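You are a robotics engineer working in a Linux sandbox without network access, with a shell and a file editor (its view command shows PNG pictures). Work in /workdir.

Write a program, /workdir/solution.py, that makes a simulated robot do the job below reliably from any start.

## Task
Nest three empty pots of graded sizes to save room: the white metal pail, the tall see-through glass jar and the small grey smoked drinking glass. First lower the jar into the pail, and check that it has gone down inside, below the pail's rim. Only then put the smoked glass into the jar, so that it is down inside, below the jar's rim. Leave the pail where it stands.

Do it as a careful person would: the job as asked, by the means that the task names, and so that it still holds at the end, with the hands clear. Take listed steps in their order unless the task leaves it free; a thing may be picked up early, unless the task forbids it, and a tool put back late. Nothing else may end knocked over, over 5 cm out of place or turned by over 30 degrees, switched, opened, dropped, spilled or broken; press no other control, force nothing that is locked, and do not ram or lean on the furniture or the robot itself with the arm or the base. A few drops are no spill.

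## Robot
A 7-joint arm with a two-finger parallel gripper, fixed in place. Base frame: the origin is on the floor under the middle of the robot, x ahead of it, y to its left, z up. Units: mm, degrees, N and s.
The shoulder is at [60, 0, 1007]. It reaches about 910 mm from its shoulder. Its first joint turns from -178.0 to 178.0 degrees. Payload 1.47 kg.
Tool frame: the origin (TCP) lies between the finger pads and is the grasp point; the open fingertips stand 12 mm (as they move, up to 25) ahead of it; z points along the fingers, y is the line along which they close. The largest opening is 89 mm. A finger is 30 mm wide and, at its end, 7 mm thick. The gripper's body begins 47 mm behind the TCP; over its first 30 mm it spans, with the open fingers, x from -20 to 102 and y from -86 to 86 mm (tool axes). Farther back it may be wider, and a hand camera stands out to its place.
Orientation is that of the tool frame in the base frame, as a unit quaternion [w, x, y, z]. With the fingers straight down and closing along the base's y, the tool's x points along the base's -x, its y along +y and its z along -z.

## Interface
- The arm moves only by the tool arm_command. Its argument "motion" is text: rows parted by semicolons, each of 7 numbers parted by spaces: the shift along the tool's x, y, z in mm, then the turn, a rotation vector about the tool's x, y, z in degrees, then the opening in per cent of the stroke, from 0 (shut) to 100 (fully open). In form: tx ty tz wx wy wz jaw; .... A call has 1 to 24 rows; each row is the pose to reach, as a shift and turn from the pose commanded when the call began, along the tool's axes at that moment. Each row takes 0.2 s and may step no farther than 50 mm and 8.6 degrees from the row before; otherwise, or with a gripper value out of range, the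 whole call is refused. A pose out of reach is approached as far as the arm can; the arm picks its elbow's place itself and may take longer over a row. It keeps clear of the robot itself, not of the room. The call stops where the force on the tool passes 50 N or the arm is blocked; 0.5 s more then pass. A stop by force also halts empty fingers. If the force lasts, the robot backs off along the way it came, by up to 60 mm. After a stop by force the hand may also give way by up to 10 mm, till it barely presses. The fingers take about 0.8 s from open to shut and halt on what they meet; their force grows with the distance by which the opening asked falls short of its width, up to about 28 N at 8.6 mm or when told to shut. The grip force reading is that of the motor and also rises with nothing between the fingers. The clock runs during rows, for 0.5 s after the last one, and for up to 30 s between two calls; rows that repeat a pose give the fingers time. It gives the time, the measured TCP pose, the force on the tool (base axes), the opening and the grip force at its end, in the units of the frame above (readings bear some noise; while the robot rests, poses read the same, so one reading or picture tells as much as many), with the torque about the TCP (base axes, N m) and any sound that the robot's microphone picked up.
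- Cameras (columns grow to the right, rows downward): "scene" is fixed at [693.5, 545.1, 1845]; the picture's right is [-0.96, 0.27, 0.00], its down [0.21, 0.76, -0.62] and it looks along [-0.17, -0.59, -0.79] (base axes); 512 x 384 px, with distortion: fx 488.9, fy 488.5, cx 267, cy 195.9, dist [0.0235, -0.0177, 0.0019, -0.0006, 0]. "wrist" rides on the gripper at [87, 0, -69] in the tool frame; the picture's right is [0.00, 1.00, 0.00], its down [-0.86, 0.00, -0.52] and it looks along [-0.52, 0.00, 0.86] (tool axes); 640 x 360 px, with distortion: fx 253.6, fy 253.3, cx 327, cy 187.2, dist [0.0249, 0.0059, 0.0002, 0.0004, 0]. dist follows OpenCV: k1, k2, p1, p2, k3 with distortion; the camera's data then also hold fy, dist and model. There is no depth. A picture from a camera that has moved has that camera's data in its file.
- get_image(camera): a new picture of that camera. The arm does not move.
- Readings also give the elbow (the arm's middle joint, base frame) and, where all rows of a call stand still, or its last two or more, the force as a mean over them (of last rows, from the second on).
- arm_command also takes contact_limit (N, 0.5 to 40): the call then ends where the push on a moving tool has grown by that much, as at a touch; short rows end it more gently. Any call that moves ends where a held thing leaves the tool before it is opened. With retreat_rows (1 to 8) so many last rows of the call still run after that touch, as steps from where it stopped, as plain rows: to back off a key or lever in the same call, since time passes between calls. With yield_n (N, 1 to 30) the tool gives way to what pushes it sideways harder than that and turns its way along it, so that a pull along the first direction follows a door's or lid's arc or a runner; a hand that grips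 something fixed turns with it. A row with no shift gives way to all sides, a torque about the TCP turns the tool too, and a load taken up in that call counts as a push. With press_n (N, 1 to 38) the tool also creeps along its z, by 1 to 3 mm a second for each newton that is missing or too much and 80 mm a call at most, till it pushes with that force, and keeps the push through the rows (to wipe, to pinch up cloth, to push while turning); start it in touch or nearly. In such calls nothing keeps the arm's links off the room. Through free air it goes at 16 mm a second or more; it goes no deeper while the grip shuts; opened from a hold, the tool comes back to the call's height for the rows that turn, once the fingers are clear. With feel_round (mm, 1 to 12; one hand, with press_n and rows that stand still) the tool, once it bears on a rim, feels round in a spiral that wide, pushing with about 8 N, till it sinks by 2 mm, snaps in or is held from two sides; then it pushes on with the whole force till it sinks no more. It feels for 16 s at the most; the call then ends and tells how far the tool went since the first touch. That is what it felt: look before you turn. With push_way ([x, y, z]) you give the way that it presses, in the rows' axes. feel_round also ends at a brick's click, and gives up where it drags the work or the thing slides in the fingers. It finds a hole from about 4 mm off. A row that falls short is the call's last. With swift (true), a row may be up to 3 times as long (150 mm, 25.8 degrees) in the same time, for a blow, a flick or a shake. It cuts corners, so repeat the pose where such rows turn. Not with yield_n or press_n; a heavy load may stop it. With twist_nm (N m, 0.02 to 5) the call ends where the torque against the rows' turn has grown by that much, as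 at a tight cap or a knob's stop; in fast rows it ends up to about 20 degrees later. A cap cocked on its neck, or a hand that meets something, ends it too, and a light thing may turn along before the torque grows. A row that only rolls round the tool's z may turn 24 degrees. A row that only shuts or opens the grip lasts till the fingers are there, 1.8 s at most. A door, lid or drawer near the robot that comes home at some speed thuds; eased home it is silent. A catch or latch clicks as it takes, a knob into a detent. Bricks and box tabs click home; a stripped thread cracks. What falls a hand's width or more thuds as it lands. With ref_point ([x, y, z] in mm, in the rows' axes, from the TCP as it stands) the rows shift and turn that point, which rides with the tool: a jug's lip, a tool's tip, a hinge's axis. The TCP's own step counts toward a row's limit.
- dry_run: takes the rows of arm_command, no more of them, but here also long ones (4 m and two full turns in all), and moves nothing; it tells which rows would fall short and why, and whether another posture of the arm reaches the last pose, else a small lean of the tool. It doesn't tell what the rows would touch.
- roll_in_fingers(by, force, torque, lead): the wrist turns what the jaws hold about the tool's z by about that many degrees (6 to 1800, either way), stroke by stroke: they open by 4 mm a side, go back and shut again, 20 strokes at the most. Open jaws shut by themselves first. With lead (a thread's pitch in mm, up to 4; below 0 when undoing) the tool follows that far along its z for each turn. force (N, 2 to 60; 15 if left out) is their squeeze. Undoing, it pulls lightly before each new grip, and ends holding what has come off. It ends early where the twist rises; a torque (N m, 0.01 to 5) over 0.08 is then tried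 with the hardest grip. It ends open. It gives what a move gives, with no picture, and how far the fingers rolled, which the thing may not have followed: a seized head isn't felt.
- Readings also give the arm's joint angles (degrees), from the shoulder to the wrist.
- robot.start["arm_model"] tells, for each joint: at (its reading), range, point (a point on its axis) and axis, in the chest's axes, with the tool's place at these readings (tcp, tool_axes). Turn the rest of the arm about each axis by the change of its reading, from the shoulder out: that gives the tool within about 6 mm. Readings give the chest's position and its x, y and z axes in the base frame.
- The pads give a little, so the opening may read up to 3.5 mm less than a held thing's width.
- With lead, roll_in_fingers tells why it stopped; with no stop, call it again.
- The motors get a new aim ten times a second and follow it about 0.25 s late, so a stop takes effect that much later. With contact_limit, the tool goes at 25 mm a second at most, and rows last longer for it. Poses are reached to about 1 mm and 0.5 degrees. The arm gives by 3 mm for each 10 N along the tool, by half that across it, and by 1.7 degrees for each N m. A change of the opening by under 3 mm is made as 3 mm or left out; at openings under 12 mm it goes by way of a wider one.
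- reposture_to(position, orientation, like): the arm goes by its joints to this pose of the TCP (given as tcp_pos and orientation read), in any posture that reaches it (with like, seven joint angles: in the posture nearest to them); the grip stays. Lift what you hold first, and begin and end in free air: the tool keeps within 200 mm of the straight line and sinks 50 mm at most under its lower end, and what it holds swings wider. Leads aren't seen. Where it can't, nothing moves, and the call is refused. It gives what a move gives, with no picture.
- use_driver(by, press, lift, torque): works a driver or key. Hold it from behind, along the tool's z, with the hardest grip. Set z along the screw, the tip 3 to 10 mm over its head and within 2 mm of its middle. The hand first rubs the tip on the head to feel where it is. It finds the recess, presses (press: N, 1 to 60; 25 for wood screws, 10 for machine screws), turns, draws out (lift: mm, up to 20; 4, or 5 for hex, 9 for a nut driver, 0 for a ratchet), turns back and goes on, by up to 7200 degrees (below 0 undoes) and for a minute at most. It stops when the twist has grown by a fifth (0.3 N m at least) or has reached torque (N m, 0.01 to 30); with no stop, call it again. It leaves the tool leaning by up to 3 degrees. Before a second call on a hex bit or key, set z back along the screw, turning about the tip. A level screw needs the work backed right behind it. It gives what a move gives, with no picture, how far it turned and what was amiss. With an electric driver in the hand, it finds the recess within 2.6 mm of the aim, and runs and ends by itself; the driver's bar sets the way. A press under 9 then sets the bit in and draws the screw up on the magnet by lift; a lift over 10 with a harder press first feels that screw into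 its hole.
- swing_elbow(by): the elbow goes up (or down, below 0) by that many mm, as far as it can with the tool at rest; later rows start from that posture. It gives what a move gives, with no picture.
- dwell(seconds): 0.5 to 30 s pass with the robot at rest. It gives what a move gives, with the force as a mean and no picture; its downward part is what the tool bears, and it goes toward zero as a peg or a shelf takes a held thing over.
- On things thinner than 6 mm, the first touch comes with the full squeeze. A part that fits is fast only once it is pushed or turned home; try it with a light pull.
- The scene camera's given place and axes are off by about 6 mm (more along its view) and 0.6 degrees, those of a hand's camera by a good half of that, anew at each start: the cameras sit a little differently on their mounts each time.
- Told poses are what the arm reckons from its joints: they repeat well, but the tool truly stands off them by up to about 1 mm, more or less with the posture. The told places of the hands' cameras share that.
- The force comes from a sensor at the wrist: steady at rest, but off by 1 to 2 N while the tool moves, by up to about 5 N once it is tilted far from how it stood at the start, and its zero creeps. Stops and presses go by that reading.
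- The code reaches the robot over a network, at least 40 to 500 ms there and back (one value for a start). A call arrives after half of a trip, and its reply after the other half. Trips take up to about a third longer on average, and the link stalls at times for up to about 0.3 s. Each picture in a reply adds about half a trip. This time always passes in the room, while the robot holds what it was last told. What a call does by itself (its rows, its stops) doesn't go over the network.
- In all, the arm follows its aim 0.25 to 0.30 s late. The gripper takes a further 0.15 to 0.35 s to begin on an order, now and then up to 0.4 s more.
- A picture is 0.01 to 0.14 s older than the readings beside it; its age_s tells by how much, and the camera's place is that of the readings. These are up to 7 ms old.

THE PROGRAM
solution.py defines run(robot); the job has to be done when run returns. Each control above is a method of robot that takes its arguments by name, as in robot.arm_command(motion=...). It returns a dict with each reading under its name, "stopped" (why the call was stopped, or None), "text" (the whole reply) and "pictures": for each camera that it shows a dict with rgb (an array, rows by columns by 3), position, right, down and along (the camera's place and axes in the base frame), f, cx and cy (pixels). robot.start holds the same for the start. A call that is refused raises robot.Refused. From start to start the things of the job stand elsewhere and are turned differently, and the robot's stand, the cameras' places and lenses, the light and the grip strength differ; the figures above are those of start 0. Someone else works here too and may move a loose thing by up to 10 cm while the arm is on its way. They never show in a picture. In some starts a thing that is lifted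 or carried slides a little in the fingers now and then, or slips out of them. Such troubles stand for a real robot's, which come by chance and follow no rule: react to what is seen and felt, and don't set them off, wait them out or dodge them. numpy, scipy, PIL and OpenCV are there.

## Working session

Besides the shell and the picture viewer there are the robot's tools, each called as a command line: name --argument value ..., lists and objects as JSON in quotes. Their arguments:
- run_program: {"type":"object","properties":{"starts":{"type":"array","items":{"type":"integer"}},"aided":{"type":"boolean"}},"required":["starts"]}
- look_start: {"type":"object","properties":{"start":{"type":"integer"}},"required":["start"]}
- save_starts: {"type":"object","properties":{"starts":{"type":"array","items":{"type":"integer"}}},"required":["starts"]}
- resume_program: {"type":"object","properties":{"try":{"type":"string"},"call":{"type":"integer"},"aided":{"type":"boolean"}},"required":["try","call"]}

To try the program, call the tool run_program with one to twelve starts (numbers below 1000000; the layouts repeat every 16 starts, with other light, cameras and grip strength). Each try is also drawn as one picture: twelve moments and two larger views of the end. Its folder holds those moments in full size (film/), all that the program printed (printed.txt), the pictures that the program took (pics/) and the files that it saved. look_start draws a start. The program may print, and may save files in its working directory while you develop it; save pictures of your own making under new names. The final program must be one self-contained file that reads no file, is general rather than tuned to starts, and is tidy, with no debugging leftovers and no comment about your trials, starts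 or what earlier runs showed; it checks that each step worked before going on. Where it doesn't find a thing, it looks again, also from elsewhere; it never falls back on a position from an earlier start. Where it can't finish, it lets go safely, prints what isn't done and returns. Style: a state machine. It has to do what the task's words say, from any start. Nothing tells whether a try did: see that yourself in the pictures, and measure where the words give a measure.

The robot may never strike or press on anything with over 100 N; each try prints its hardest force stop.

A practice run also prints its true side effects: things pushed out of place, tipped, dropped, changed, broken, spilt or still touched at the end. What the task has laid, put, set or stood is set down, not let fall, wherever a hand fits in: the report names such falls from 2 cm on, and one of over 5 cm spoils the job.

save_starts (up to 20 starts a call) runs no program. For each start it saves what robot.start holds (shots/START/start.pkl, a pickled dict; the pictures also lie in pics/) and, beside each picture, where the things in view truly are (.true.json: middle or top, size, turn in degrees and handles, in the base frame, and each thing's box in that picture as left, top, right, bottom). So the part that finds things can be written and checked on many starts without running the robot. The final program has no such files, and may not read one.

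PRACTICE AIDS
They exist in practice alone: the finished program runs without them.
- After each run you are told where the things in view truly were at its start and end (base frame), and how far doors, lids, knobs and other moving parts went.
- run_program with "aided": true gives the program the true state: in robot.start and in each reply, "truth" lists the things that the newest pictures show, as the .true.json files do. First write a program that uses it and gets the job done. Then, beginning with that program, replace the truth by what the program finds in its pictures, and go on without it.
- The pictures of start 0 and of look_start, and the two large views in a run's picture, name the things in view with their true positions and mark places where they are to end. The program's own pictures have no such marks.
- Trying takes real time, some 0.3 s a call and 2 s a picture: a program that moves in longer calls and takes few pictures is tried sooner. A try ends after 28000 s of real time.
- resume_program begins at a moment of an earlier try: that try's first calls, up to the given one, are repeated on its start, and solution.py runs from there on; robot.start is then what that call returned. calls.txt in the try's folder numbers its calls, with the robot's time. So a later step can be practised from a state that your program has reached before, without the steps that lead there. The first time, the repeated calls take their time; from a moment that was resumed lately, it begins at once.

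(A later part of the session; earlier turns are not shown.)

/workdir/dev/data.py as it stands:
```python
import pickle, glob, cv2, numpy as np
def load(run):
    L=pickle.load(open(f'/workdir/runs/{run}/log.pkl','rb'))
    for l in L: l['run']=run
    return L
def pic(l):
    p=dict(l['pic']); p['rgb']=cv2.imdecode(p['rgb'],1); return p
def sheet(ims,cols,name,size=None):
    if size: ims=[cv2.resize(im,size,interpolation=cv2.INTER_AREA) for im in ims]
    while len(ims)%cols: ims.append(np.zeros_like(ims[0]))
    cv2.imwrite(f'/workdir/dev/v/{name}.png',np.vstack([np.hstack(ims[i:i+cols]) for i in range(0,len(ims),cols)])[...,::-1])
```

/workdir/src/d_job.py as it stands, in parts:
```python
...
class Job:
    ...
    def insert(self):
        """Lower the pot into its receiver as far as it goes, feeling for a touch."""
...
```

run_program --starts '[206,207,208,209,210,211,212,213,214,215,222,231]'

```text
start 206: the program ran to its end; ended at 124 s after 82 calls; force stops 0; side effects: none; picture: runs/021_start206/film.png
truly, at the start (base frame, mm): tall glass jar middle [587.0, -126.0, 1013.0], turned -81.0 degrees; detergent pail middle [564.0, 141.0, 1028.0], turned 64.0 degrees; smoked glass middle [800.0, -260.0, 961.0], turned 138.0 degrees
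truly, at the end (base frame, mm): tall glass jar middle [575.0, 133.0, 1015.0], turned -42.0 degrees; detergent pail middle [564.0, 141.0, 1028.0], turned 64.0 degrees; smoked glass middle [578.0, 143.0, 967.0], turned 162.0 degrees
truly, parts that move: cream hinged tin lid turns from 0 (shut) to 105 (open) degrees: -0 at the start, -0 to -0 on the way, -0 at the end; green soap dispenser pump slides from 0 (shut) to 13 (open) mm: -0 at the start, -0 to -0 on the way, -0 at the end; pink soap dispenser pump slides from 0 (shut) to 13 (open) mm: -0 at the start, -0 to -0 on the way, -0 at the end
Done: the jar down inside the pail, below its rim.
Done: the smoked glass down inside the jar, below its rim.
surv insp sear appr with sear appr pinc lift carr aim inse rele with insp sear appr pinc lift carr aim inse rele with insp

start 207: the program ran to its end; ended at 129 s after 88 calls; force stops 0; side effects: none; picture: runs/021_start207/film.png
truly, at the start (base frame, mm): tall glass jar middle [801.0, -174.0, 1013.0], turned 166.0 degrees; detergent pail middle [642.0, 50.0, 1028.0], turned 163.0 degrees; smoked glass middle [672.0, -338.0, 961.0], turned 54.0 degrees
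truly, at the end (base frame, mm): tall glass jar middle [642.0, 38.0, 1015.0], turned -142.0 degrees; detergent pail middle [642.0, 50.0, 1028.0], turned 163.0 degrees; smoked glass middle [640.0, 53.0, 967.0], turned 87.0 degrees
truly, parts that move: cream hinged tin lid turns from 0 (shut) to 105 (open) degrees: -0 at the start, -0 to -0 on the way, -0 at the end
Done: the jar down inside the pail, below its rim.
Done: the smoked glass down inside the jar, below its rim.
surv insp sear appr pinc lift put_ with sear appr pinc lift carr aim inse rele with insp sear appr pinc lift carr aim inse rele with insp

start 208: the program ran to its end; ended at 156 s after 89 calls; force stops 0; side effects: none; picture: runs/021_start208/film.png
truly, at the start (base frame, mm): tall glass jar middle [793.0, -108.0, 1013.0], turned -15.0 degrees; detergent pail middle [705.0, 154.0, 1028.0], turned -88.0 degrees; smoked glass middle [712.0, -242.0, 961.0], turned -61.0 degrees
truly, at the end (base frame, mm): tall glass jar middle [715.0, 141.0, 1015.0], turned 18.0 degrees; detergent pail middle [705.0, 154.0, 1028.0], turned -88.0 degrees; smoked glass middle [722.0, 158.0, 967.0], turned -42.0 degrees; sealed softener can middle [985.0, 127.0, 1066.0], turned -93.0 degrees; cream hinged tin lid middle [799.0, 410.0, 988.0], turned to -0.0 degrees (shut 0.0, open 105.0); cream hinged tin middle [800.0, 410.0, 955.0], turned -90.0 degrees
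truly, parts that move: cream hinged tin lid turns from 0 (shut) to 105 (open) degrees: -0 at the start, -0 to -0 on the way, -0 at the end; green soap dispenser pump slides from 0 (shut) to 13 (open) mm: -0 at the start, -0 to -0 on the way, -0 at the end; pink soap dispenser pump slides from 0 (shut) to 13 (open) mm: -0 at the start, -0 to -0 on the way, -0 at the end
Done: the jar down inside the pail, below its rim.
Done: the smoked glass down inside the jar, below its rim.
surv insp sear appr pinc lift carr aim inse aim inse aim inse rele with insp sear appr pinc lift carr aim inse rele with insp

start 209: the program ran to its end; ended at 116 s after 82 calls; force stops 0; side effects: none; picture: runs/021_start209/film.png
truly, at the start (base frame, mm): tall glass jar middle [814.0, -115.0, 1013.0], turned 142.0 degrees; detergent pail middle [527.0, 130.0, 1028.0], turned -87.0 degrees; smoked glass middle [552.0, -107.0, 961.0], turned -26.0 degrees
truly, at the end (base frame, mm): tall glass jar middle [544.0, 119.0, 1015.0], turned 176.0 degrees; detergent pail middle [527.0, 130.0, 1028.0], turned -87.0 degrees; smoked glass middle [538.0, 132.0, 967.0], turned 12.0 degrees
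truly, parts that move: green soap dispenser pump slides from 0 (shut) to 13 (open) mm: -0 at the start, -0 to -0 on the way, -0 at the end; pink soap dispenser pump slides from 0 (shut) to 13 (open) mm: -0 at the start, -0 to -0 on the way, -0 at the end
Done: the jar down inside the pail, below its rim.
Done: the smoked glass down inside the jar, below its rim.
surv insp sear appr pinc lift carr aim inse rele with insp sear appr with sear appr pinc lift carr aim inse rele with insp

start 210: the program ran to its end; ended at 128 s after 82 calls; force stops 0; side effects: none; picture: runs/021_start210/film.png
truly, at the start (base frame, mm): tall glass jar middle [624.0, -284.0, 1013.0], turned -21.0 degrees; detergent pail middle [624.0, 155.0, 1028.0], turned -73.0 degrees; smoked glass middle [811.0, -299.0, 961.0], turned 83.0 degrees
truly, at the end (base frame, mm): tall glass jar middle [626.0, 142.0, 1015.0], turned 18.0 degrees; detergent pail middle [624.0, 155.0, 1028.0], turned -73.0 degrees; smoked glass middle [622.0, 153.0, 967.0], turned 137.0 degrees
truly, parts that move: cream hinged tin lid turns from 0 (shut) to 105 (open) degrees: -0 at the start, -0 to -0 on the way, -0 at the end; green soap dispenser pump slides from 0 (shut) to 13 (open) mm: -0 at the start, -0 to -0 on the way, -0 at the end; pink soap dispenser pump slides from 0 (shut) to 13 (open) mm: -0 at the start, -0 to -0 on the way, -0 at the end
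Done: the jar down inside the pail, below its rim.
Done: the smoked glass down inside the jar, below its rim.
surv insp sear appr with sear appr pinc lift carr aim inse rele with insp sear appr pinc lift carr aim inse rele with insp

start 211: the program ran to its end; ended at 132 s after 75 calls; force stops 0; side effects: none; picture: runs/021_start211/film.png
truly, at the start (base frame, mm): tall glass jar middle [813.0, -140.0, 1013.0], turned -111.0 degrees; detergent pail middle [792.0, 178.0, 1028.0], turned 107.0 degrees; smoked glass middle [685.0, -288.0, 961.0], turned -50.0 degrees
truly, at the end (base frame, mm): tall glass jar middle [807.0, 165.0, 1015.0], turned -81.0 degrees; detergent pail middle [792.0, 178.0, 1028.0], turned 107.0 degrees; smoked glass middle [806.0, 176.0, 967.0], turned -6.0 degrees; sealed softener can middle [1085.0, 177.0, 1066.0], turned -93.0 degrees; cream hinged tin lid middle [899.0, 460.0, 988.0], turned to -0.0 degrees (shut 0.0, open 105.0)
truly, parts that move: cream hinged tin lid turns from 0 (shut) to 105 (open) degrees: -0 at the start, -0 to -0 on the way, -0 at the end; green soap dispenser pump slides from 0 (shut) to 13 (open) mm: -0 at the start, -0 to -0 on the way, -0 at the end; pink soap dispenser pump slides from 0 (shut) to 13 (open) mm: -0 at the start, -0 to -0 on the way, -0 at the end
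Done: the jar down inside the pail, below its rim.
Done: the smoked glass down inside the jar, below its rim.
surv insp sear appr pinc lift carr aim inse rele with insp sear appr pinc lift carr aim inse rele with insp

start 212: the program ran to its end; ended at 116 s after 74 calls; force stops 0; side effects: none; picture: runs/021_start212/film.png
truly, at the start (base frame, mm): tall glass jar middle [557.0, 13.0, 1013.0], turned -156.0 degrees; detergent pail middle [456.0, 342.0, 1028.0], turned -77.0 degrees; smoked glass middle [726.0, -42.0, 961.0], turned 44.0 degrees
truly, at the end (base frame, mm): tall glass jar middle [464.0, 334.0, 1015.0], turned -116.0 degrees; detergent pail middle [456.0, 342.0, 1028.0], turned -77.0 degrees; smoked glass middle [455.0, 344.0, 967.0], turned 82.0 degrees
truly, parts that move: cream hinged tin lid turns from 0 (shut) to 105 (open) degrees: -0 at the start, -0 to -0 on the way, -0 at the end; green soap dispenser pump slides from 0 (shut) to 13 (open) mm: -0 at the start, -0 to -0 on the way, -0 at the end; pink soap dispenser pump slides from 0 (shut) to 13 (open) mm: -0 at the start, -0 to -0 on the way, -0 at the end
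Done: the jar down inside the pail, below its rim.
Done: the smoked glass down inside the jar, below its rim.
surv insp sear appr pinc lift carr aim inse rele with insp sear appr pinc lift carr aim inse rele with insp

start 213: the program ran to its end; ended at 122 s after 74 calls; force stops 0; side effects: none; picture: runs/021_start213/film.png
truly, at the start (base frame, mm): tall glass jar middle [829.0, -138.0, 1013.0], turned 63.0 degrees; detergent pail middle [633.0, 106.0, 1028.0], turned 176.0 degrees; smoked glass middle [616.0, -97.0, 961.0], turned -18.0 degrees
truly, at the end (base frame, mm): tall glass jar middle [649.0, 94.0, 1015.0], turned 90.0 degrees; detergent pail middle [633.0, 106.0, 1028.0], turned 176.0 degrees; smoked glass middle [649.0, 104.0, 967.0], turned 10.0 degrees
truly, parts that move: cream hinged tin lid turns from 0 (shut) to 105 (open) degrees: -0 at the start, -0 to -0 on the way, -0 at the end
Done: the jar down inside the pail, below its rim.
Done: the smoked glass down inside the jar, below its rim.
surv insp sear appr pinc lift carr aim inse rele with insp sear appr pinc lift carr aim inse rele with insp

start 214: the program ran to its end; ended at 114 s after 74 calls; force stops 0; side effects: none; picture: runs/021_start214/film.png
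truly, at the start (base frame, mm): tall glass jar middle [814.0, -154.0, 1013.0], turned -154.0 degrees; detergent pail middle [551.0, 168.0, 1028.0], turned 82.0 degrees; smoked glass middle [679.0, -236.0, 961.0], turned -31.0 degrees
truly, at the end (base frame, mm): tall glass jar middle [568.0, 155.0, 1015.0], turned -113.0 degrees; detergent pail middle [551.0, 168.0, 1028.0], turned 82.0 degrees; smoked glass middle [574.0, 156.0, 967.0], turned 37.0 degrees; cream hinged tin lid middle [799.0, 360.0, 988.0], turned to -0.0 degrees (shut 0.0, open 105.0); yellow duster middle [583.0, 438.0, 926.0], its own corners [[464.0, 519.0, 926.0], [499.0, 325.0, 926.0], [695.0, 360.0, 926.0], [660.0, 554.0, 926.0]], 100% lying open
truly, parts that move: cream hinged tin lid turns from 0 (shut) to 105 (open) degrees: -0 at the start, -0 to -0 on the way, -0 at the end; green soap dispenser pump slides from 0 (shut) to 13 (open) mm: -0 at the start, -0 to -0 on the way, -0 at the end; pink soap dispenser pump slides from 0 (shut) to 13 (open) mm: -0 at the start, -0 to -0 on the way, -0 at the end
Done: the jar down inside the pail, below its rim.
Done: the smoked glass down inside the jar, below its rim.
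surv insp sear appr pinc lift carr aim inse rele with insp sear appr pinc lift carr aim inse rele with insp

start 215: the program ran to its end; ended at 119 s after 82 calls; force stops 0; side effects: none; picture: runs/021_start215/film.png
truly, at the start (base frame, mm): tall glass jar middle [555.0, -418.0, 1013.0], turned -136.0 degrees; detergent pail middle [575.0, -112.0, 1028.0], turned 98.0 degrees; smoked glass middle [456.0, -597.0, 961.0], turned 180.0 degrees
truly, at the end (base frame, mm): tall glass jar middle [577.0, -121.0, 1015.0], turned -82.0 degrees; detergent pail middle [575.0, -112.0, 1028.0], turned 98.0 degrees; smoked glass middle [584.0, -109.0, 967.0], turned -127.0 degrees
truly, parts that move: green soap dispenser pump slides from 0 (shut) to 13 (open) mm: -0 at the start, -0 to -0 on the way, -0 at the end; pink soap dispenser pump slides from 0 (shut) to 13 (open) mm: -0 at the start, -0 to -0 on the way, -0 at the end; sink tap spout turns from -60 (shut) to 60 (open) degrees: 0 at the start, 0 to 0 on the way, 0 at the end; sink tap lever turns from 0 (shut) to 28 (open) degrees: -0 at the start, -0 to -0 on the way, -0 at the end
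Done: the jar down inside the pail, below its rim.
Done: the smoked glass down inside the jar, below its rim.
surv insp sear appr with sear appr pinc lift carr aim inse rele with insp sear appr pinc lift carr aim inse rele with insp

start 222: the program ran to its end; ended at 122 s after 74 calls; force stops 0; side effects: none; picture: runs/021_start222/film.png
truly, at the start (base frame, mm): tall glass jar middle [587.0, -126.0, 1013.0], turned -81.0 degrees; detergent pail middle [564.0, 141.0, 1028.0], turned 64.0 degrees; smoked glass middle [800.0, -260.0, 961.0], turned 138.0 degrees
truly, at the end (base frame, mm): tall glass jar middle [574.0, 127.0, 1015.0], turned -48.0 degrees; detergent pail middle [564.0, 141.0, 1028.0], turned 64.0 degrees; smoked glass middle [577.0, 144.0, 967.0], turned 165.0 degrees
truly, parts that move: cream hinged tin lid turns from 0 (shut) to 105 (open) degrees: -0 at the start, -0 to -0 on the way, -0 at the end; green soap dispenser pump slides from 0 (shut) to 13 (open) mm: -0 at the start, -0 to -0 on the way, -0 at the end; pink soap dispenser pump slides from 0 (shut) to 13 (open) mm: -0 at the start, -0 to -0 on the way, -0 at the end
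Done: the jar down inside the pail, below its rim.
Done: the smoked glass down inside the jar, below its rim.
surv insp sear appr pinc lift carr aim inse rele with insp sear appr pinc lift carr aim inse rele with insp

start 231: the program ran to its end; ended at 109 s after 74 calls; force stops 0; side effects: none; picture: runs/021_start231/film.png
truly, at the start (base frame, mm): tall glass jar middle [555.0, -418.0, 1013.0], turned -136.0 degrees; detergent pail middle [575.0, -112.0, 1028.0], turned 98.0 degrees; smoked glass middle [456.0, -597.0, 961.0], turned 180.0 degrees
truly, at the end (base frame, mm): tall glass jar middle [571.0, -132.0, 1015.0], turned -108.0 degrees; detergent pail middle [575.0, -112.0, 1028.0], turned 98.0 degrees; smoked glass middle [562.0, -135.0, 967.0], turned -126.0 degrees
truly, parts that move: green soap dispenser pump slides from 0 (shut) to 13 (open) mm: -0 at the start, -0 to -0 on the way, -0 at the end; cream hinged tin lid turns from 0 (shut) to 105 (open) degrees: -0 at the start, -0 to -0 on the way, -0 at the end; pink soap dispenser pump slides from 0 (shut) to 13 (open) mm: -0 at the start, -0 to -0 on the way, -0 at the end
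Done: the jar down inside the pail, below its rim.
Done: the smoked glass down inside the jar, below its rim.
surv insp sear appr pinc lift carr aim inse rele with insp sear appr pinc lift carr aim inse rele with insp
```

```bash
cd /workdir && cp -r src /workdir/dev/src_021 && sed -n '/^pinch jar/,/^carry jar/p' runs/021_start207/trace.txt | cut -c1-170; echo; sed -n '/^pinch jar/,/^release jar/p' runs/021_start208/trace.txt | sed 's/the force on the tool changed by as much as was aske//'| cut -c1-170; grep -l NONE runs/021*/trace.txt; python3 -c "
import sys; sys.path.insert(0,'dev')
from data import *
ims=[pic(l)['rgb'] for l in load('021_start207') if l['state'] in ('pinch','lift')][:4]
ims+=[pic(l)['rgb'] for l in load('021_start208') if l['state'] in ('lift','carry','aim','insert')][:8]
sheet(ims,4,'a',(480,270))"
```

```text
pinch jar -> LIFT | call 26 t 38.6 cpu 0.1 p [811.5, -129.1, 1078.6] gap 12.0 
   call 27 stop: stopped in row 6: the held thing left the tool; the commanded pose is   p [804.1, -127.9, 1132.5] F [-0.3, 0.4, 0.4] gap 0.0
lift jar -> PUT_BACK | call 28 t 40.5 cpu 0.0 p [804.1, -127.9, 1132.5] gap 0.0 
put_back jar -> WITHDRAW | call 28 t 40.5 cpu 0.0 p [804.1, -127.9, 1132.5] gap 0.0 
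withdraw jar -> SEARCH | call 29 t 42.0 cpu 0.0 p [767.2, -129.7, 1190.6] gap 0.0 
       31 find jar 0.61  [ 818.4 -159.7 1012. ] 
search jar -> APPROACH | call 31 t 43.0 cpu 0.1 p [747.8, -161.1, 1248.8] gap 71.6 
       34 find jar 0.65  [ 819.  -158.6 1012. ] 
       36 find jar 0.59  [ 819.8 -158.  1012. ] 
approach jar -> PINCH | call 36 t 46.7 cpu 0.6 p [791.8, -114.2, 1141.3] gap 41.6 (-12, 31, -1, 1)
       39 find jar 0.51  [ 820.8 -157.9 1012. ] 
pinch jar -> LIFT | call 40 t 53.2 cpu 0.1 p [831.4, -112.7, 1077.4] gap 12.4 
       42 held jar 0.54  [ 827.7 -150.1 1056.4]  stray [18.3 19.2 -6.6]
lift jar -> CARRY | call 42 t 55.2 cpu 0.3 p [823.5, -110.6, 1129.1] gap 15.5 
       44 held jar 0.50  [ 643.5 -193.5 1260. ]  stray [ 12.4 -15.3   5.7]
carry jar -> AIM | call 44 t 58.8 cpu 0.3 p [647.2, -139.3, 1322.4] gap 10.7 

pinch jar -> LIFT | call 26 t 42.4 cpu 0.1 p [800.4, -60.9, 1078.9] gap 12.0 
       28 held jar 0.51  [ 789.5 -106.6 1065.2]  stray [-0.8  0.7  1.5]
lift jar -> CARRY | call 28 t 44.3 cpu 0.3 p [795.8, -60.1, 1130.5] gap 12.0 
       30 held jar 0.44  [ 663.9  -89.7 1252.7]  stray [ 0.8 -0.4 -0.7]
carry jar -> AIM | call 30 t 47.8 cpu 0.3 p [664.5, -42.7, 1318.8] gap 12.0 
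       32 held jar 0.48  [ 637.   138.2 1253.3]  stray [-0.2  2.2  0.6]
       32 find pail 0.66  [ 703.6  153.6 1028.5] 
aim jar -> INSERT | call 32 t 51.1 cpu 0.3 p [624.0, 182.2, 1319.0] gap 12.0 
       36 held jar 0.52  [ 707.3  155.1 1146.5]  stray [ 5.8 -0.2  0.2]
insert jar -> AIM | call 37 t 63.1 cpu 0.6 p [666.5, 190.7, 1309.2] gap 11.2 
       39 held jar 0.46  [ 625.6  166.2 1252. ]  stray [ 0.7 -0.1 -0.5]
       39 find pail 0.67  [ 704.2  153.5 1028.5] 
aim jar -> INSERT | call 39 t 64.7 cpu 0.3 p [606.1, 208.1, 1317.7] gap 11.2 
       44 held jar 0.52  [ 705.   154.1 1129.4]  stray [-1.5 -0.6 -1.7]
insert jar -> AIM | call 45 t 79.0 cpu 0.5 p [663.5, 187.5, 1308.3] gap 11.2 
       47 held jar 0.54  [ 640.9  106.5 1254.4]  stray [1.7 0.9 1.8]
       47 find pail 0.74  [ 703.9  153.3 1028.5] 
aim jar -> INSERT | call 47 t 80.4 cpu 0.3 p [624.8, 148.4, 1320.6] gap 11.2 
   call 52 stop: stopped in row 8:   p [700.5, 179.8, 1086.5] F [0.1, 0.4, -3.1] gap 10.4
       53 held jar 0.60  [ 714.3  138.2 1019.4]  stray [11.1  0.5  0. ]
insert jar -> RELEASE | call 53 t 98.1 cpu 0.5 p [700.5, 179.8, 1086.5] gap 10.4 
release jar -> WITHDRAW | call 55 t 103.3 cpu 0.0 p [682.1, 164.0, 1139.8] gap 20.0 
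runs/021_start209/trace.txt
```

View /workdir/dev/v/a.png

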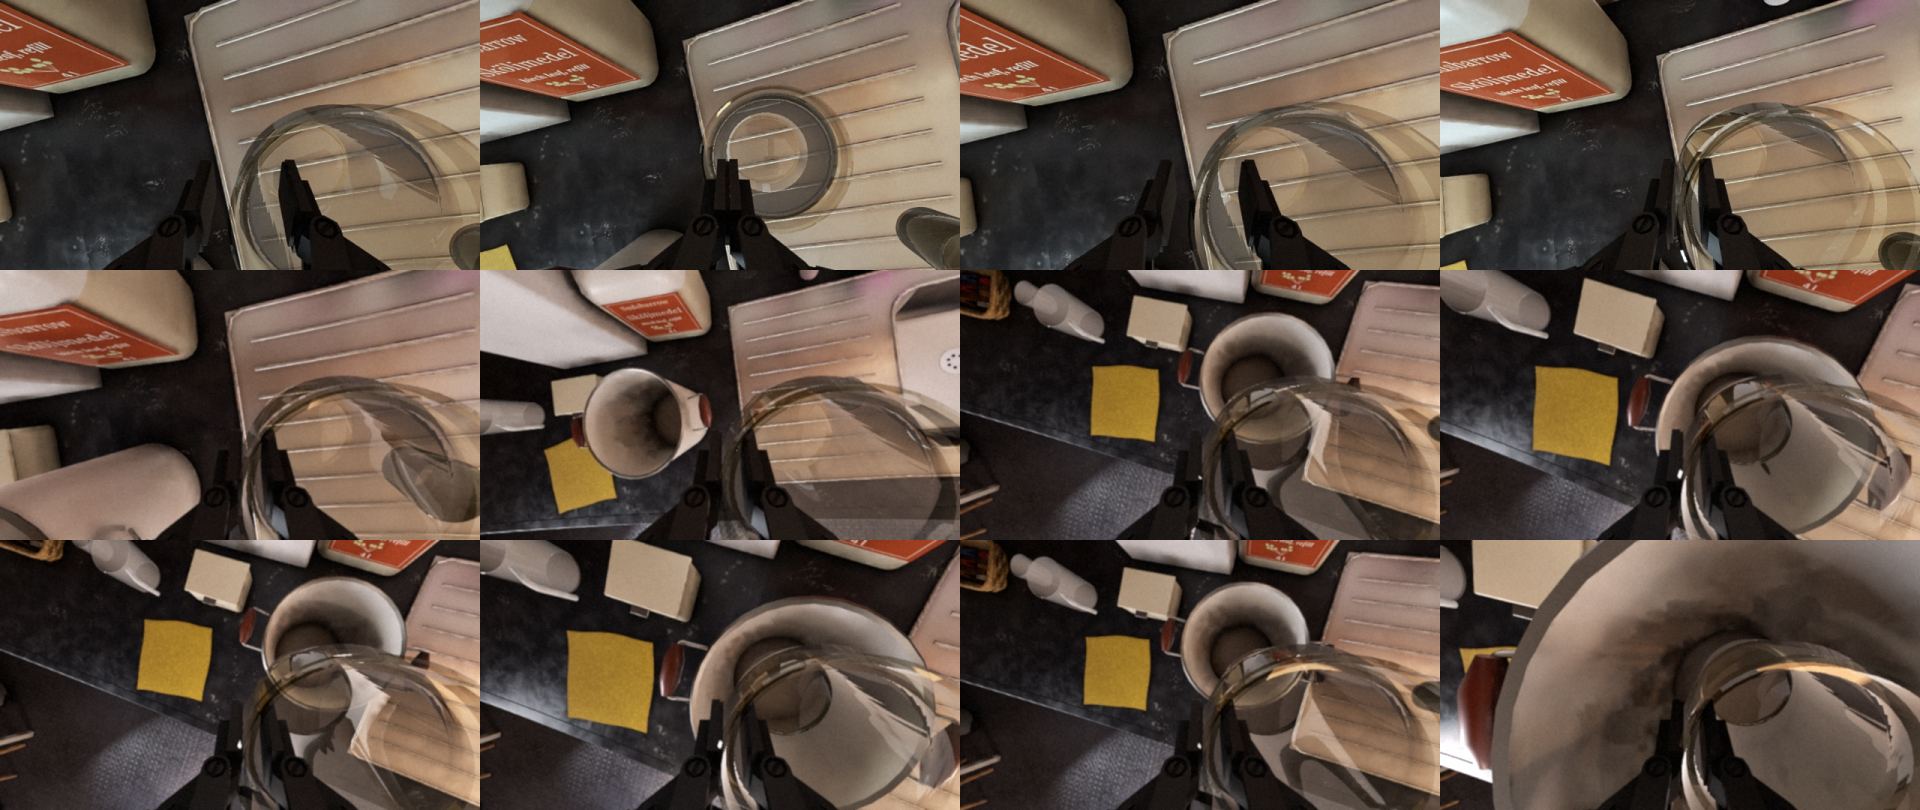

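```bash
cd /workdir && cat build.sh && wc -l src/*.py && cat src/a_geometry.py
```

```text
cd /workdir; cat src/a_geometry.py src/b_eyes.py src/c_hand.py src/d_job.py ${1-src/z_log.py} > solution.py; python3 -c "import solution"
  220 src/a_geometry.py
  196 src/b_eyes.py
   35 src/b_stub.py
  185 src/c_hand.py
  317 src/d_job.py
   43 src/z_log.py
  996 total
"""Nest three pots: lower the glass jar into the pail, then put the smoked glass into the jar.

The jar and the glass are carried by a pinch on their wall. Lengths are in mm, angles in
degrees; a pose is a 4 x 4 matrix in the base frame.
"""
import itertools
from collections import Counter, namedtuple
from enum import Enum

import cv2
import numpy as np
from numpy.linalg import inv, norm
from scipy import ndimage
from scipy.spatial.transform import Rotation

# ---------------------------------------------------------------------------------- geometry

UP = np.array([0.0, 0.0, 1.0])
SHOULDER = np.array([60.0, 0.0, 1007.0])
ARM_LENGTH = 648.9      # shoulder to wrist centre, stretched
HAND_LENGTH = 247.0     # wrist centre to TCP, along the tool
WRIST_OFFSET = 76.0     # wrist centre to TCP, across the tool
REACH_MARGIN = 10.0


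def turn(axis, degrees):
    return Rotation.from_euler(axis, degrees, degrees=True).as_matrix()


def pose(axes=np.eye(3), position=(0, 0, 0)):
    result = np.eye(4)
    result[:3, :3], result[:3, 3] = axes, position
    return result


def place(frame, points):
    """Points given in `frame`, expressed in the frame's parent."""
    return points @ frame[:3, :3].T + frame[:3, 3]


def shifted(frame, by):
    return pose(frame[:3, :3], frame[:3, 3] + by)


def backed_off(hand, rise):
    """The hand drawn back along its fingers, or steeper if they lie flat, until `rise` higher."""
    fingers = hand[:3, 2]
    level = fingers[:2] / max(-fingers[2], 1.25 * norm(fingers[:2]))
    return shifted(hand, np.append(-level, 1) * rise)


def rotation_vector(frame):
    return Rotation.from_matrix(frame[:3, :3]).as_rotvec(degrees=True)


def azimuth(point):
    return np.degrees(np.arctan2(point[1] - SHOULDER[1], point[0] - SHOULDER[0]))


def radius(point):
    return norm((point - SHOULDER)[:2])


def polar(distance, heading, height):
    return turn('z', heading) @ [distance, 0, 0] + [SHOULDER[0], SHOULDER[1], height]


def circle(count):
    angles = np.linspace(0, 2 * np.pi, count, endpoint=False)
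    return np.column_stack([np.cos(angles), np.sin(angles), 0 * angles])


def between(start, goal, share):
    """The pose part of the way from start to goal, swinging round the shoulder."""
    swing = azimuth(goal[:3, 3]) - azimuth(start[:3, 3])

    def swung(frame, angle):
        return pose(turn('z', angle), SHOULDER) @ shifted(frame, -SHOULDER)

    goal = swung(goal, -swing)
    step = inv(start) @ goal
    axes = Rotation.from_rotvec(rotation_vector(step) * share, degrees=True).as_matrix()
    return swung(start @ pose(axes, step[:3, 3] * share), swing * share)


def hand_axes(heading, tilt, lean=0.0):
    """Fingers down and camera toward `heading`; tilt swings the fingers that way, lean toward y."""
    return turn('z', heading) @ turn('x', 180 - lean) @ turn('y', tilt)


def wrist_centre(hand):
    """Where the wrist is when the arm keeps it as near the shoulder as it can."""
    on_axis = hand[:3, 3] - HAND_LENGTH * hand[:3, 2]
    across = np.cross(hand[:3, 2], np.cross(on_axis - SHOULDER, hand[:3, 2]))
    return on_axis - WRIST_OFFSET * across / norm(across)


def spare_reach(hand):
    """How much farther the arm could stretch with the hand in this pose."""
    return ARM_LENGTH - norm(wrist_centre(hand) - SHOULDER)


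def climb(merit, start, steps, halvings):
    """Pattern search for a maximum; `merit` rates a whole batch of parameter vectors."""
    best, steps = np.array(start, float), np.array(steps, float)
    moves = np.array(list(itertools.product((0, -1, 1), repeat=len(best))))
    for _ in range(halvings + 1):
        for _ in range(12):
            trials = best + moves * steps
            values = merit(trials)
            winner = int(np.argmax(values))
            best = trials[winner]
            if winner == 0:
                break
        steps /= 2
    return best, values[winner]


# ---------------------------------------------------------------------------- hand and pots

STROKE = 89.0
FINGER_WIDTH = 31.0
FINGERTIP = 24.5        # how far the fingertips stand ahead of the TCP in a pinch
# Boxes as x, y and z ranges in the tool frame; for a finger, y counts outward from its pad.
FINGER_BOXES = (((-15.5, 15.5), (0, 7), (-14, 25)), ((-9, 9), (7, 13), (-14, 17)),
                ((-15, 15), (2, 18), (-46, -15)), ((-8, 8), (18, 25), (-46, -24)),
                ((-7, 7), (25, 38), (-46, -31)), ((-6, 6), (38, 51), (-50, -35)))
BODY_BOXES = (((-21, 21), (-35, 35), (-80, -47)), ((-13, 13), (-52, 52), (-150, -52)),
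              ((-32, 32), (-35, 35), (-150, -80)), ((-54, -32), (-15, 15), (-118, -80)),
              ((70, 104), (-14, 14), (-98, -64)), ((-40, 40), (-40, 40), (-290, -150)))


def box_points(box, spacing):
    sides = [np.linspace(low, high, int((high - low) / spacing) + 2) for low, high in box]
    return np.array(list(itertools.product(*sides)))


def on_fingers(points, gap):
    """Points given from a finger's pad, on both fingers at this opening, in the tool frame."""
    link, pivot = 55.0, 8.2
    retreat = np.sqrt(link ** 2 - pivot ** 2) - np.sqrt(link ** 2 - (gap / 2 - pivot) ** 2)
    return [(points + [0, gap / 2, -retreat]) * [1, side, 1] for side in (1, -1)]


def finger_parts(gap, spacing):
    """Points that fill each box of both fingers."""
    return [part for box in FINGER_BOXES for part in on_fingers(box_points(box, spacing), gap)]


def hand_points(gap):
    return np.vstack(finger_parts(gap, 7) + [box_points(box, 16) for box in BODY_BOXES])


# How a pot is pinched: the fingers straddle the wall at `radius`, leaning to match its slope,
# with their tips `depth` below the rim. Tilted fingers cover more of the round wall, of which
# they may take `span`; the share `ahead` of their slant lies beyond the pot's widest point.
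Pinch = namedtuple('Pinch', 'radius depth span ahead lean tilts opening')
# What a camera sees of a pot: circles as (radius, height) and the cone that forms its sides.
# It counts as seen where these match the picture's edges at `least` so well.
Looks = namedtuple('Looks', 'rings cone least')
# How high above its receiver's foot a pot's foot is to be when the hand lets go, and may be.
Release = namedtuple('Release', 'aim limit')


class Pot:
    """A solid of revolution, given by the section of its wall as (radius, height) pairs."""

    def __init__(self, name, outside, inside, looks=None, pinch=None, release=None):
        self.name, self.looks, self.pinch, self.release = name, looks, pinch, release
        self.outside = np.array(outside, float)
        self.radius, self.height = self.outside.max(axis=0)
        self.floor_radius, self.floor = inside[-1]
        section = np.zeros((400, 300), np.uint8)
        corners = np.array([(0, 0), *outside, *inside, (0, self.floor)])
        cv2.fillPoly(section, [np.round(corners).astype(np.int32)], 1)
        self.distances = (ndimage.distance_transform_edt(1 - section)
                          - ndimage.distance_transform_edt(section))

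    def clearance(self, points):
        """Distance of points, given from the middle of the foot, to the standing pot."""
        where = [points[..., 2], np.hypot(points[..., 0], points[..., 1])]
        return ndimage.map_coordinates(self.distances, where, order=1, mode='nearest')

    def skin(self):
        """Points on the outer wall."""
        heights = np.linspace(0, self.height, int(self.height / 5))
        radii = np.interp(heights, self.outside[:, 1], self.outside[:, 0])
        return np.vstack([r * circle(24) + z * UP for r, z in zip(radii, heights)])

    def pinch_pose(self, foot, heading, tilt, side):
        """The hand's pose for a pinch on the right (side 1) or left (side -1) of the wall."""
        pinch = self.pinch
        cos, tan = np.cos(np.radians(tilt)), np.tan(np.radians(tilt))
        depth = min(pinch.depth, (pinch.span - FINGER_WIDTH / 2 * (cos + 1 / cos)) / tan)
        share = depth / pinch.depth
        ahead = pinch.ahead * depth * tan + 12 * (1 - share)
        across = pinch.radius + pinch.ahead * depth * share * np.tan(np.radians(pinch.lean))
        tips = foot + hand_axes(heading, 0) @ [ahead, side * across, depth - self.height]
        axes = hand_axes(heading, tilt, side * share * pinch.lean)
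        return pose(axes, tips - FINGERTIP * axes[:, 2])


PAIL = Pot('pail', outside=[(80, 0), (89, 197), (92, 198), (92, 205)], inside=[(86, 205), (76, 3)],
           looks=Looks(rings=[(93.2, 205), (87.9, 205)], cone=[(81, 10), (89, 190)], least=0.5))
HANDLES = Pot('pail with its handles', outside=[(80, 0), (88, 170), (135, 175), (135, 196), (92, 205)],
              inside=[(86, 205), (76, 3)])
JAR = Pot('jar', outside=[(55, 0), (56.7, 3), (56.7, 132), (46.5, 157), (50.5, 158), (50.5, 172)],
          inside=[(46, 172), (44, 157), (52, 130), (52, 4)],
          looks=Looks(rings=[(51.4, 171.5), (48.5, 172), (48, 161), (44.6, 159), (56.3, 134), (55, 3)],
                      cone=[(56.7, 5), (56.7, 130)], least=0.36),
          pinch=Pinch(radius=46.5, depth=41, span=63, ahead=0.6, lean=9, tilts=range(22, 71, 3),
                      opening=42),
          release=Release(aim=3, limit=19))
GLASS = Pot('smoked glass', outside=[(29, 0), (34, 68)], inside=[(30, 68), (25, 8)],
            looks=Looks(rings=[(33.5, 68), (31.3, 70), (29.5, -1), (24, 10)],
                        cone=[(29.5, 2), (33.5, 66)], least=0.42),
            pinch=Pinch(radius=29, depth=20, span=46, ahead=0.55, lean=-4, tilts=range(15, 64, 3),
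                        opening=44),
            release=Release(aim=95, limit=125))
COUNTER_TOP = 926.0
```

```bash
cd /workdir && cat src/b_eyes.py
```

```text
# ------------------------------------------------------------------------------------ vision

# The wrist camera's nominal pose in the tool frame; its axes are right, down and along.
CAMERA = pose(turn('y', -31.15) @ turn('z', 90), (87, 0, -69))
# Lines of an open finger's outline in the picture, as (from, to, outward) from its pad.
FINGER_OUTLINE = (((15.1, 2, 23.7), (15.1, 6.5, 23.7), (0, 0, 1)),
                  ((15.1, 7, 22.7), (15.1, 7, 12.7), (0, 1, 0)),
                  ((8.6, 13, 13.7), (8.6, 13, -9.3), (0, 1, 0)),
                  ((11.6, 0, 22.4), (-12.4, 0, 22.4), (0, -1, 0)),
                  ((-15.4, 0, 18.7), (-15.4, 0, -6.3), (0, -1, 0)))
# How far a held pot tends to stray: along its x, y and z, and in turns about its x and y.
HOLD_PLAY = np.array([4, 2, 8, 4, 7])
NEAREST, FARTHEST = 350.0, 950.0     # where pots are looked for, from the shoulder
LEAST_INSIDE = 0.45     # the match asked of a pot inside another, whose round walls mimic it


def edge_field(rgb, blur=0.9, grain=0.008):
    """Each pixel's edge direction as a doubled angle, scaled by how it stands out from its area."""
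    image = cv2.GaussianBlur(np.log(rgb.astype(np.float32) + 20), (0, 0), blur)
    dx, dy = cv2.Sobel(image, -1, 1, 0, scale=1 / 8), cv2.Sobel(image, -1, 0, 1, scale=1 / 8)
    tensor = np.dstack([part.mean(axis=2) for part in (dx * dx - dy * dy, 2 * dx * dy, dx * dx + dy * dy)])
    tensor = cv2.GaussianBlur(tensor, (0, 0), 0.7)
    around = cv2.GaussianBlur(np.sqrt(tensor[..., 2]), (0, 0), 3)[..., None]
    return tensor[..., :2] / np.sqrt(tensor[..., 2:] + grain ** 2) / (around + grain)


def outline(looks, eyes, count):
    """Points, tangents and weights of a pot's outline, in its own frame, for each camera place."""
    around = circle(count)
    points = [r * around + z * UP for r, z in looks.rings]
    tangents = [np.cross(UP, around)] * len(points)
    weights = [np.ones(count)] * len(points)
    (r0, z0), (r1, z1) = looks.cone
    slope = (r1 - r0) / (z1 - z0)
    off_axis = norm(eyes[:, :2], axis=1, keepdims=True) + 1e-6
    toward = eyes * [1, 1, 0] / off_axis
    cos = np.clip((r0 + slope * (eyes[:, 2:] - z0)) / off_axis, -1, 1)
    sin = np.sqrt(1 - cos ** 2)
    heights = np.linspace(z0, z1, count // 2)[:, None]
    for side in (1, -1):
        outward = (cos * toward + side * sin * np.cross(UP, toward))[:, None]
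        points.append(outward * (r0 + slope * (heights - z0)) + heights * UP)
        tangents.append(outward * slope + UP + 0 * heights)
        weights.append(sin + 0 * heights.T)
    return [np.concatenate([np.broadcast_to(part, (len(eyes), *part.shape[-rank:])) for part in parts],
                           axis=1, dtype=np.float32)
            for parts, rank in ((points, 2), (tangents, 2), (weights, 1))]


class View:
    """A picture of the wrist camera, reduced to its edges, with the fingers blanked out."""

    def __init__(self, picture, mount, gap):
        lens = np.array([[picture['f'], 0, picture['cx']], [0, picture['fy'], picture['cy']], [0, 0, 1]])
        self.focal, self.middle = lens.diagonal()[:2].astype(np.float32), lens[:2, 2].astype(np.float32)
        self.rgb = cv2.undistort(picture['rgb'], lens, np.array(picture['dist']))
        self.edges = edge_field(self.rgb)
        axes = np.transpose([picture[name] for name in ('right', 'down', 'along')])
        self.hand = pose(axes, picture['position']) @ inv(CAMERA)
        self.camera = self.hand @ mount
        clear = cv2.undistort(np.ones(self.rgb.shape[:2], np.uint8), lens, np.array(picture['dist']))
        for part in finger_parts(gap, 100):
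            corners = self.pixels(place(inv(mount), part)).round().astype(np.int32)
            cv2.fillConvexPoly(clear, cv2.convexHull(corners), 0)
        self.clear = cv2.erode(clear, np.ones((9, 9), np.uint8), borderValue=0)

    def pixels(self, points):
        """Where points, given in the camera's frame, lie in the picture."""
        return points[..., :2] / np.maximum(points[..., 2:], 1) * self.focal + self.middle

    def field(self, others):
        """The edges and where they count, which is not on the rings of the other, known pots."""
        clear = self.clear.copy()
        for pot, frame in others:
            for r, z in pot.looks.rings + [(pot.floor_radius, pot.floor)]:
                ring = place(inv(self.camera) @ frame, r * circle(48) + z * UP)
                if ring[:, 2].min() > 10:
                    cv2.polylines(clear, [self.pixels(ring).round().astype(np.int32)], True, 0, 5)
        return np.dstack([self.edges * clear[..., None], clear])


class Matcher:
    """Rates poses of a pot by how well its outline follows the edges in some views."""

    def __init__(self, pot, views, others):
        self.pot, self.fields = pot, [(view, view.field(others)) for view in views]

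    def __call__(self, feet, axes=np.eye(3), count=36):
        if len(feet) > 1000:
            axes = np.broadcast_to(axes, (len(feet), 3, 3))
            return np.concatenate([self(feet[i:i + 1000], axes[i:i + 1000], count)
                                   for i in range(0, len(feet), 1000)])
        support, seen = 0, 0.3 * count * len(self.pot.looks.rings)
        for view, field in self.fields:
            eyes = view.camera[:3, 3] - feet
            points, tangents, weights = outline(self.pot.looks, (eyes[:, None] @ axes)[:, 0], count)
            to_camera = (np.swapaxes(axes, -1, -2) @ view.camera[:3, :3]).astype(np.float32)
            points = points @ to_camera - (eyes @ view.camera[:3, :3])[:, None].astype(np.float32)
            tangents = tangents @ to_camera
            du, dv = (tangents[..., i] * points[..., 2] - points[..., i] * tangents[..., 2] for i in (0, 1))
            found = cv2.remap(field, view.pixels(points), None, cv2.INTER_LINEAR)
            along = (found[..., 0] * (dv * dv - du * du) - 2 * found[..., 1] * du * dv) / (du * du + dv * dv + 1e-9)
            support = support + (along * weights).sum(axis=1)
            seen = seen + (found[..., 2] * weights).sum(axis=1)
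        return support / seen


def best_places(match, places, step, axes):
    """The best of the places, after moving the most promising ones along these axes; and its match."""
    rough, candidates = match(places, count=16), []
    while len(candidates) < 8 and rough.max() > -np.inf:
        candidates.append(places[rough.argmax()])
        rough[norm(places - candidates[-1], axis=1) < 2.5 * step] = -np.inf
    fits = [climb(lambda moves: match(start + moves @ axes), [0] * len(axes), [step / 2] * len(axes), 3)
            for start in candidates]
    winner = np.argmax([value for _, value in fits])
    return candidates[winner] + fits[winner][0] @ axes, fits[winner][1]


def disc(middle, reach, step):
    """Places on a level grid within `reach` of the middle."""
    offsets = box_points([(-reach, reach)] * 2, step)
    return middle + offsets[norm(offsets, axis=1) <= reach] @ np.eye(3)[:2]


class Eyes:
    """Finds the pots in pictures of the wrist camera. `others` are (pot, pose) pairs known to be in view."""

    def __init__(self, robot, hand):
        self.robot, self.hand, self.mount = robot, hand, CAMERA

    def look(self):
        picture = self.robot.get_image(camera='wrist')['pictures']['wrist']
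        return View(picture, self.mount, self.hand.gap)

    def calibrate(self, views):
        """Find where the camera truly sits, from the dark fingers that stay put in all views."""
        brightest = np.log(np.max([view.rgb.mean(axis=2) for view in views], axis=0) + 10)
        lines = np.array(FINGER_OUTLINE)
        edge = np.linspace(lines[:, 0], lines[:, 1], 10)

        def contrast(shifts, width):
            sides = []
            for across in (width, -width):
                points = np.vstack(on_fingers((edge + across * lines[:, 2]).reshape(-1, 3), self.hand.gap))
                where = views[0].pixels(place(inv(CAMERA), points - shifts[:, None]))
                sides.append(cv2.remap(brightest, where.astype(np.float32), None, cv2.INTER_LINEAR))
            return (sides[0] - sides[1]).mean(axis=1)

        shifts = box_points([(-13, 13)] * 3, 1)
        shift, _ = climb(lambda trials: contrast(trials, 0.5), shifts[contrast(shifts, 1).argmax()], [0.5] * 3, 2)
        self.mount = shifted(CAMERA, shift)
        for view in views:
            view.camera = view.hand @ self.mount

    def verdict(self, what, pot, result, value):
        return result if value >= (LEAST_INSIDE if what == 'inside' else pot.looks.least) else None

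    def find(self, pot, views, near, reach, others=(), avoid=()):
        """The foot of a pot standing within `reach` of `near`, but at no (place, radius) to avoid."""
        step = np.clip(min(norm(view.camera[:3, 3] - near) for view in views) / 80, 2.5, 5)
        places = disc(near, reach, step)
        places = places[norm(places - SHOULDER, axis=1) < FARTHEST]
        for at, keep_off in (*avoid, (SHOULDER, NEAREST)):
            places = places[norm((places - at)[:, :2], axis=1) > keep_off]
        foot, value = best_places(Matcher(pot, views, others), places, step, np.eye(3)[:2])
        return self.verdict('find', pot, foot if norm(foot - near) <= reach else None, value)

    def find_inside(self, pot, views, receiver, at, others):
        """The foot, with its measured height, of a pot in the receiver that stands `at`."""
        floor = disc(at + UP * receiver.floor, receiver.floor_radius - pot.outside[0, 0] + 5, 3)
        places = np.vstack([floor + UP * height for height in range(0, 60, 5)])
        return self.verdict('inside', pot, *best_places(Matcher(pot, views, others), places, 3, np.eye(3)))

    def find_held(self, pot, view, hold, others):
        """The pose in the tool frame of a held pot that was last seen at `hold`."""
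        match = Matcher(pot, [view], others)
        before, pivot = view.hand @ hold, inv(hold)[:3, 3]

        def poses(strays):
            changes = strays * HOLD_PLAY
            axes = Rotation.from_euler('xy', changes[:, 3:], degrees=True).as_matrix()
            return place(before, pivot - axes @ pivot + changes[:, :3]), before[:3, :3] @ axes

        def merit(strays):
            return match(*poses(strays)) - 0.012 * np.log1p(strays ** 2).sum(axis=1)

        random = np.random.default_rng(0)
        strays = random.normal(size=(12000, 5))
        for kept, spread in ((200, 0.3), (100, 0.2), (50, 0.12), (25, 0.07), (25, 0.04), (1, 0)):
            best = strays[np.argsort(-merit(strays))[:kept]]
            strays = np.vstack([best, np.repeat(best, 12, axis=0) + random.normal(0, spread, (12 * kept, 5))])
        feet, axes = poses(best)
        return self.verdict('held', pot, inv(view.hand) @ pose(axes[0], feet[0]), match(feet, axes)[0])
```

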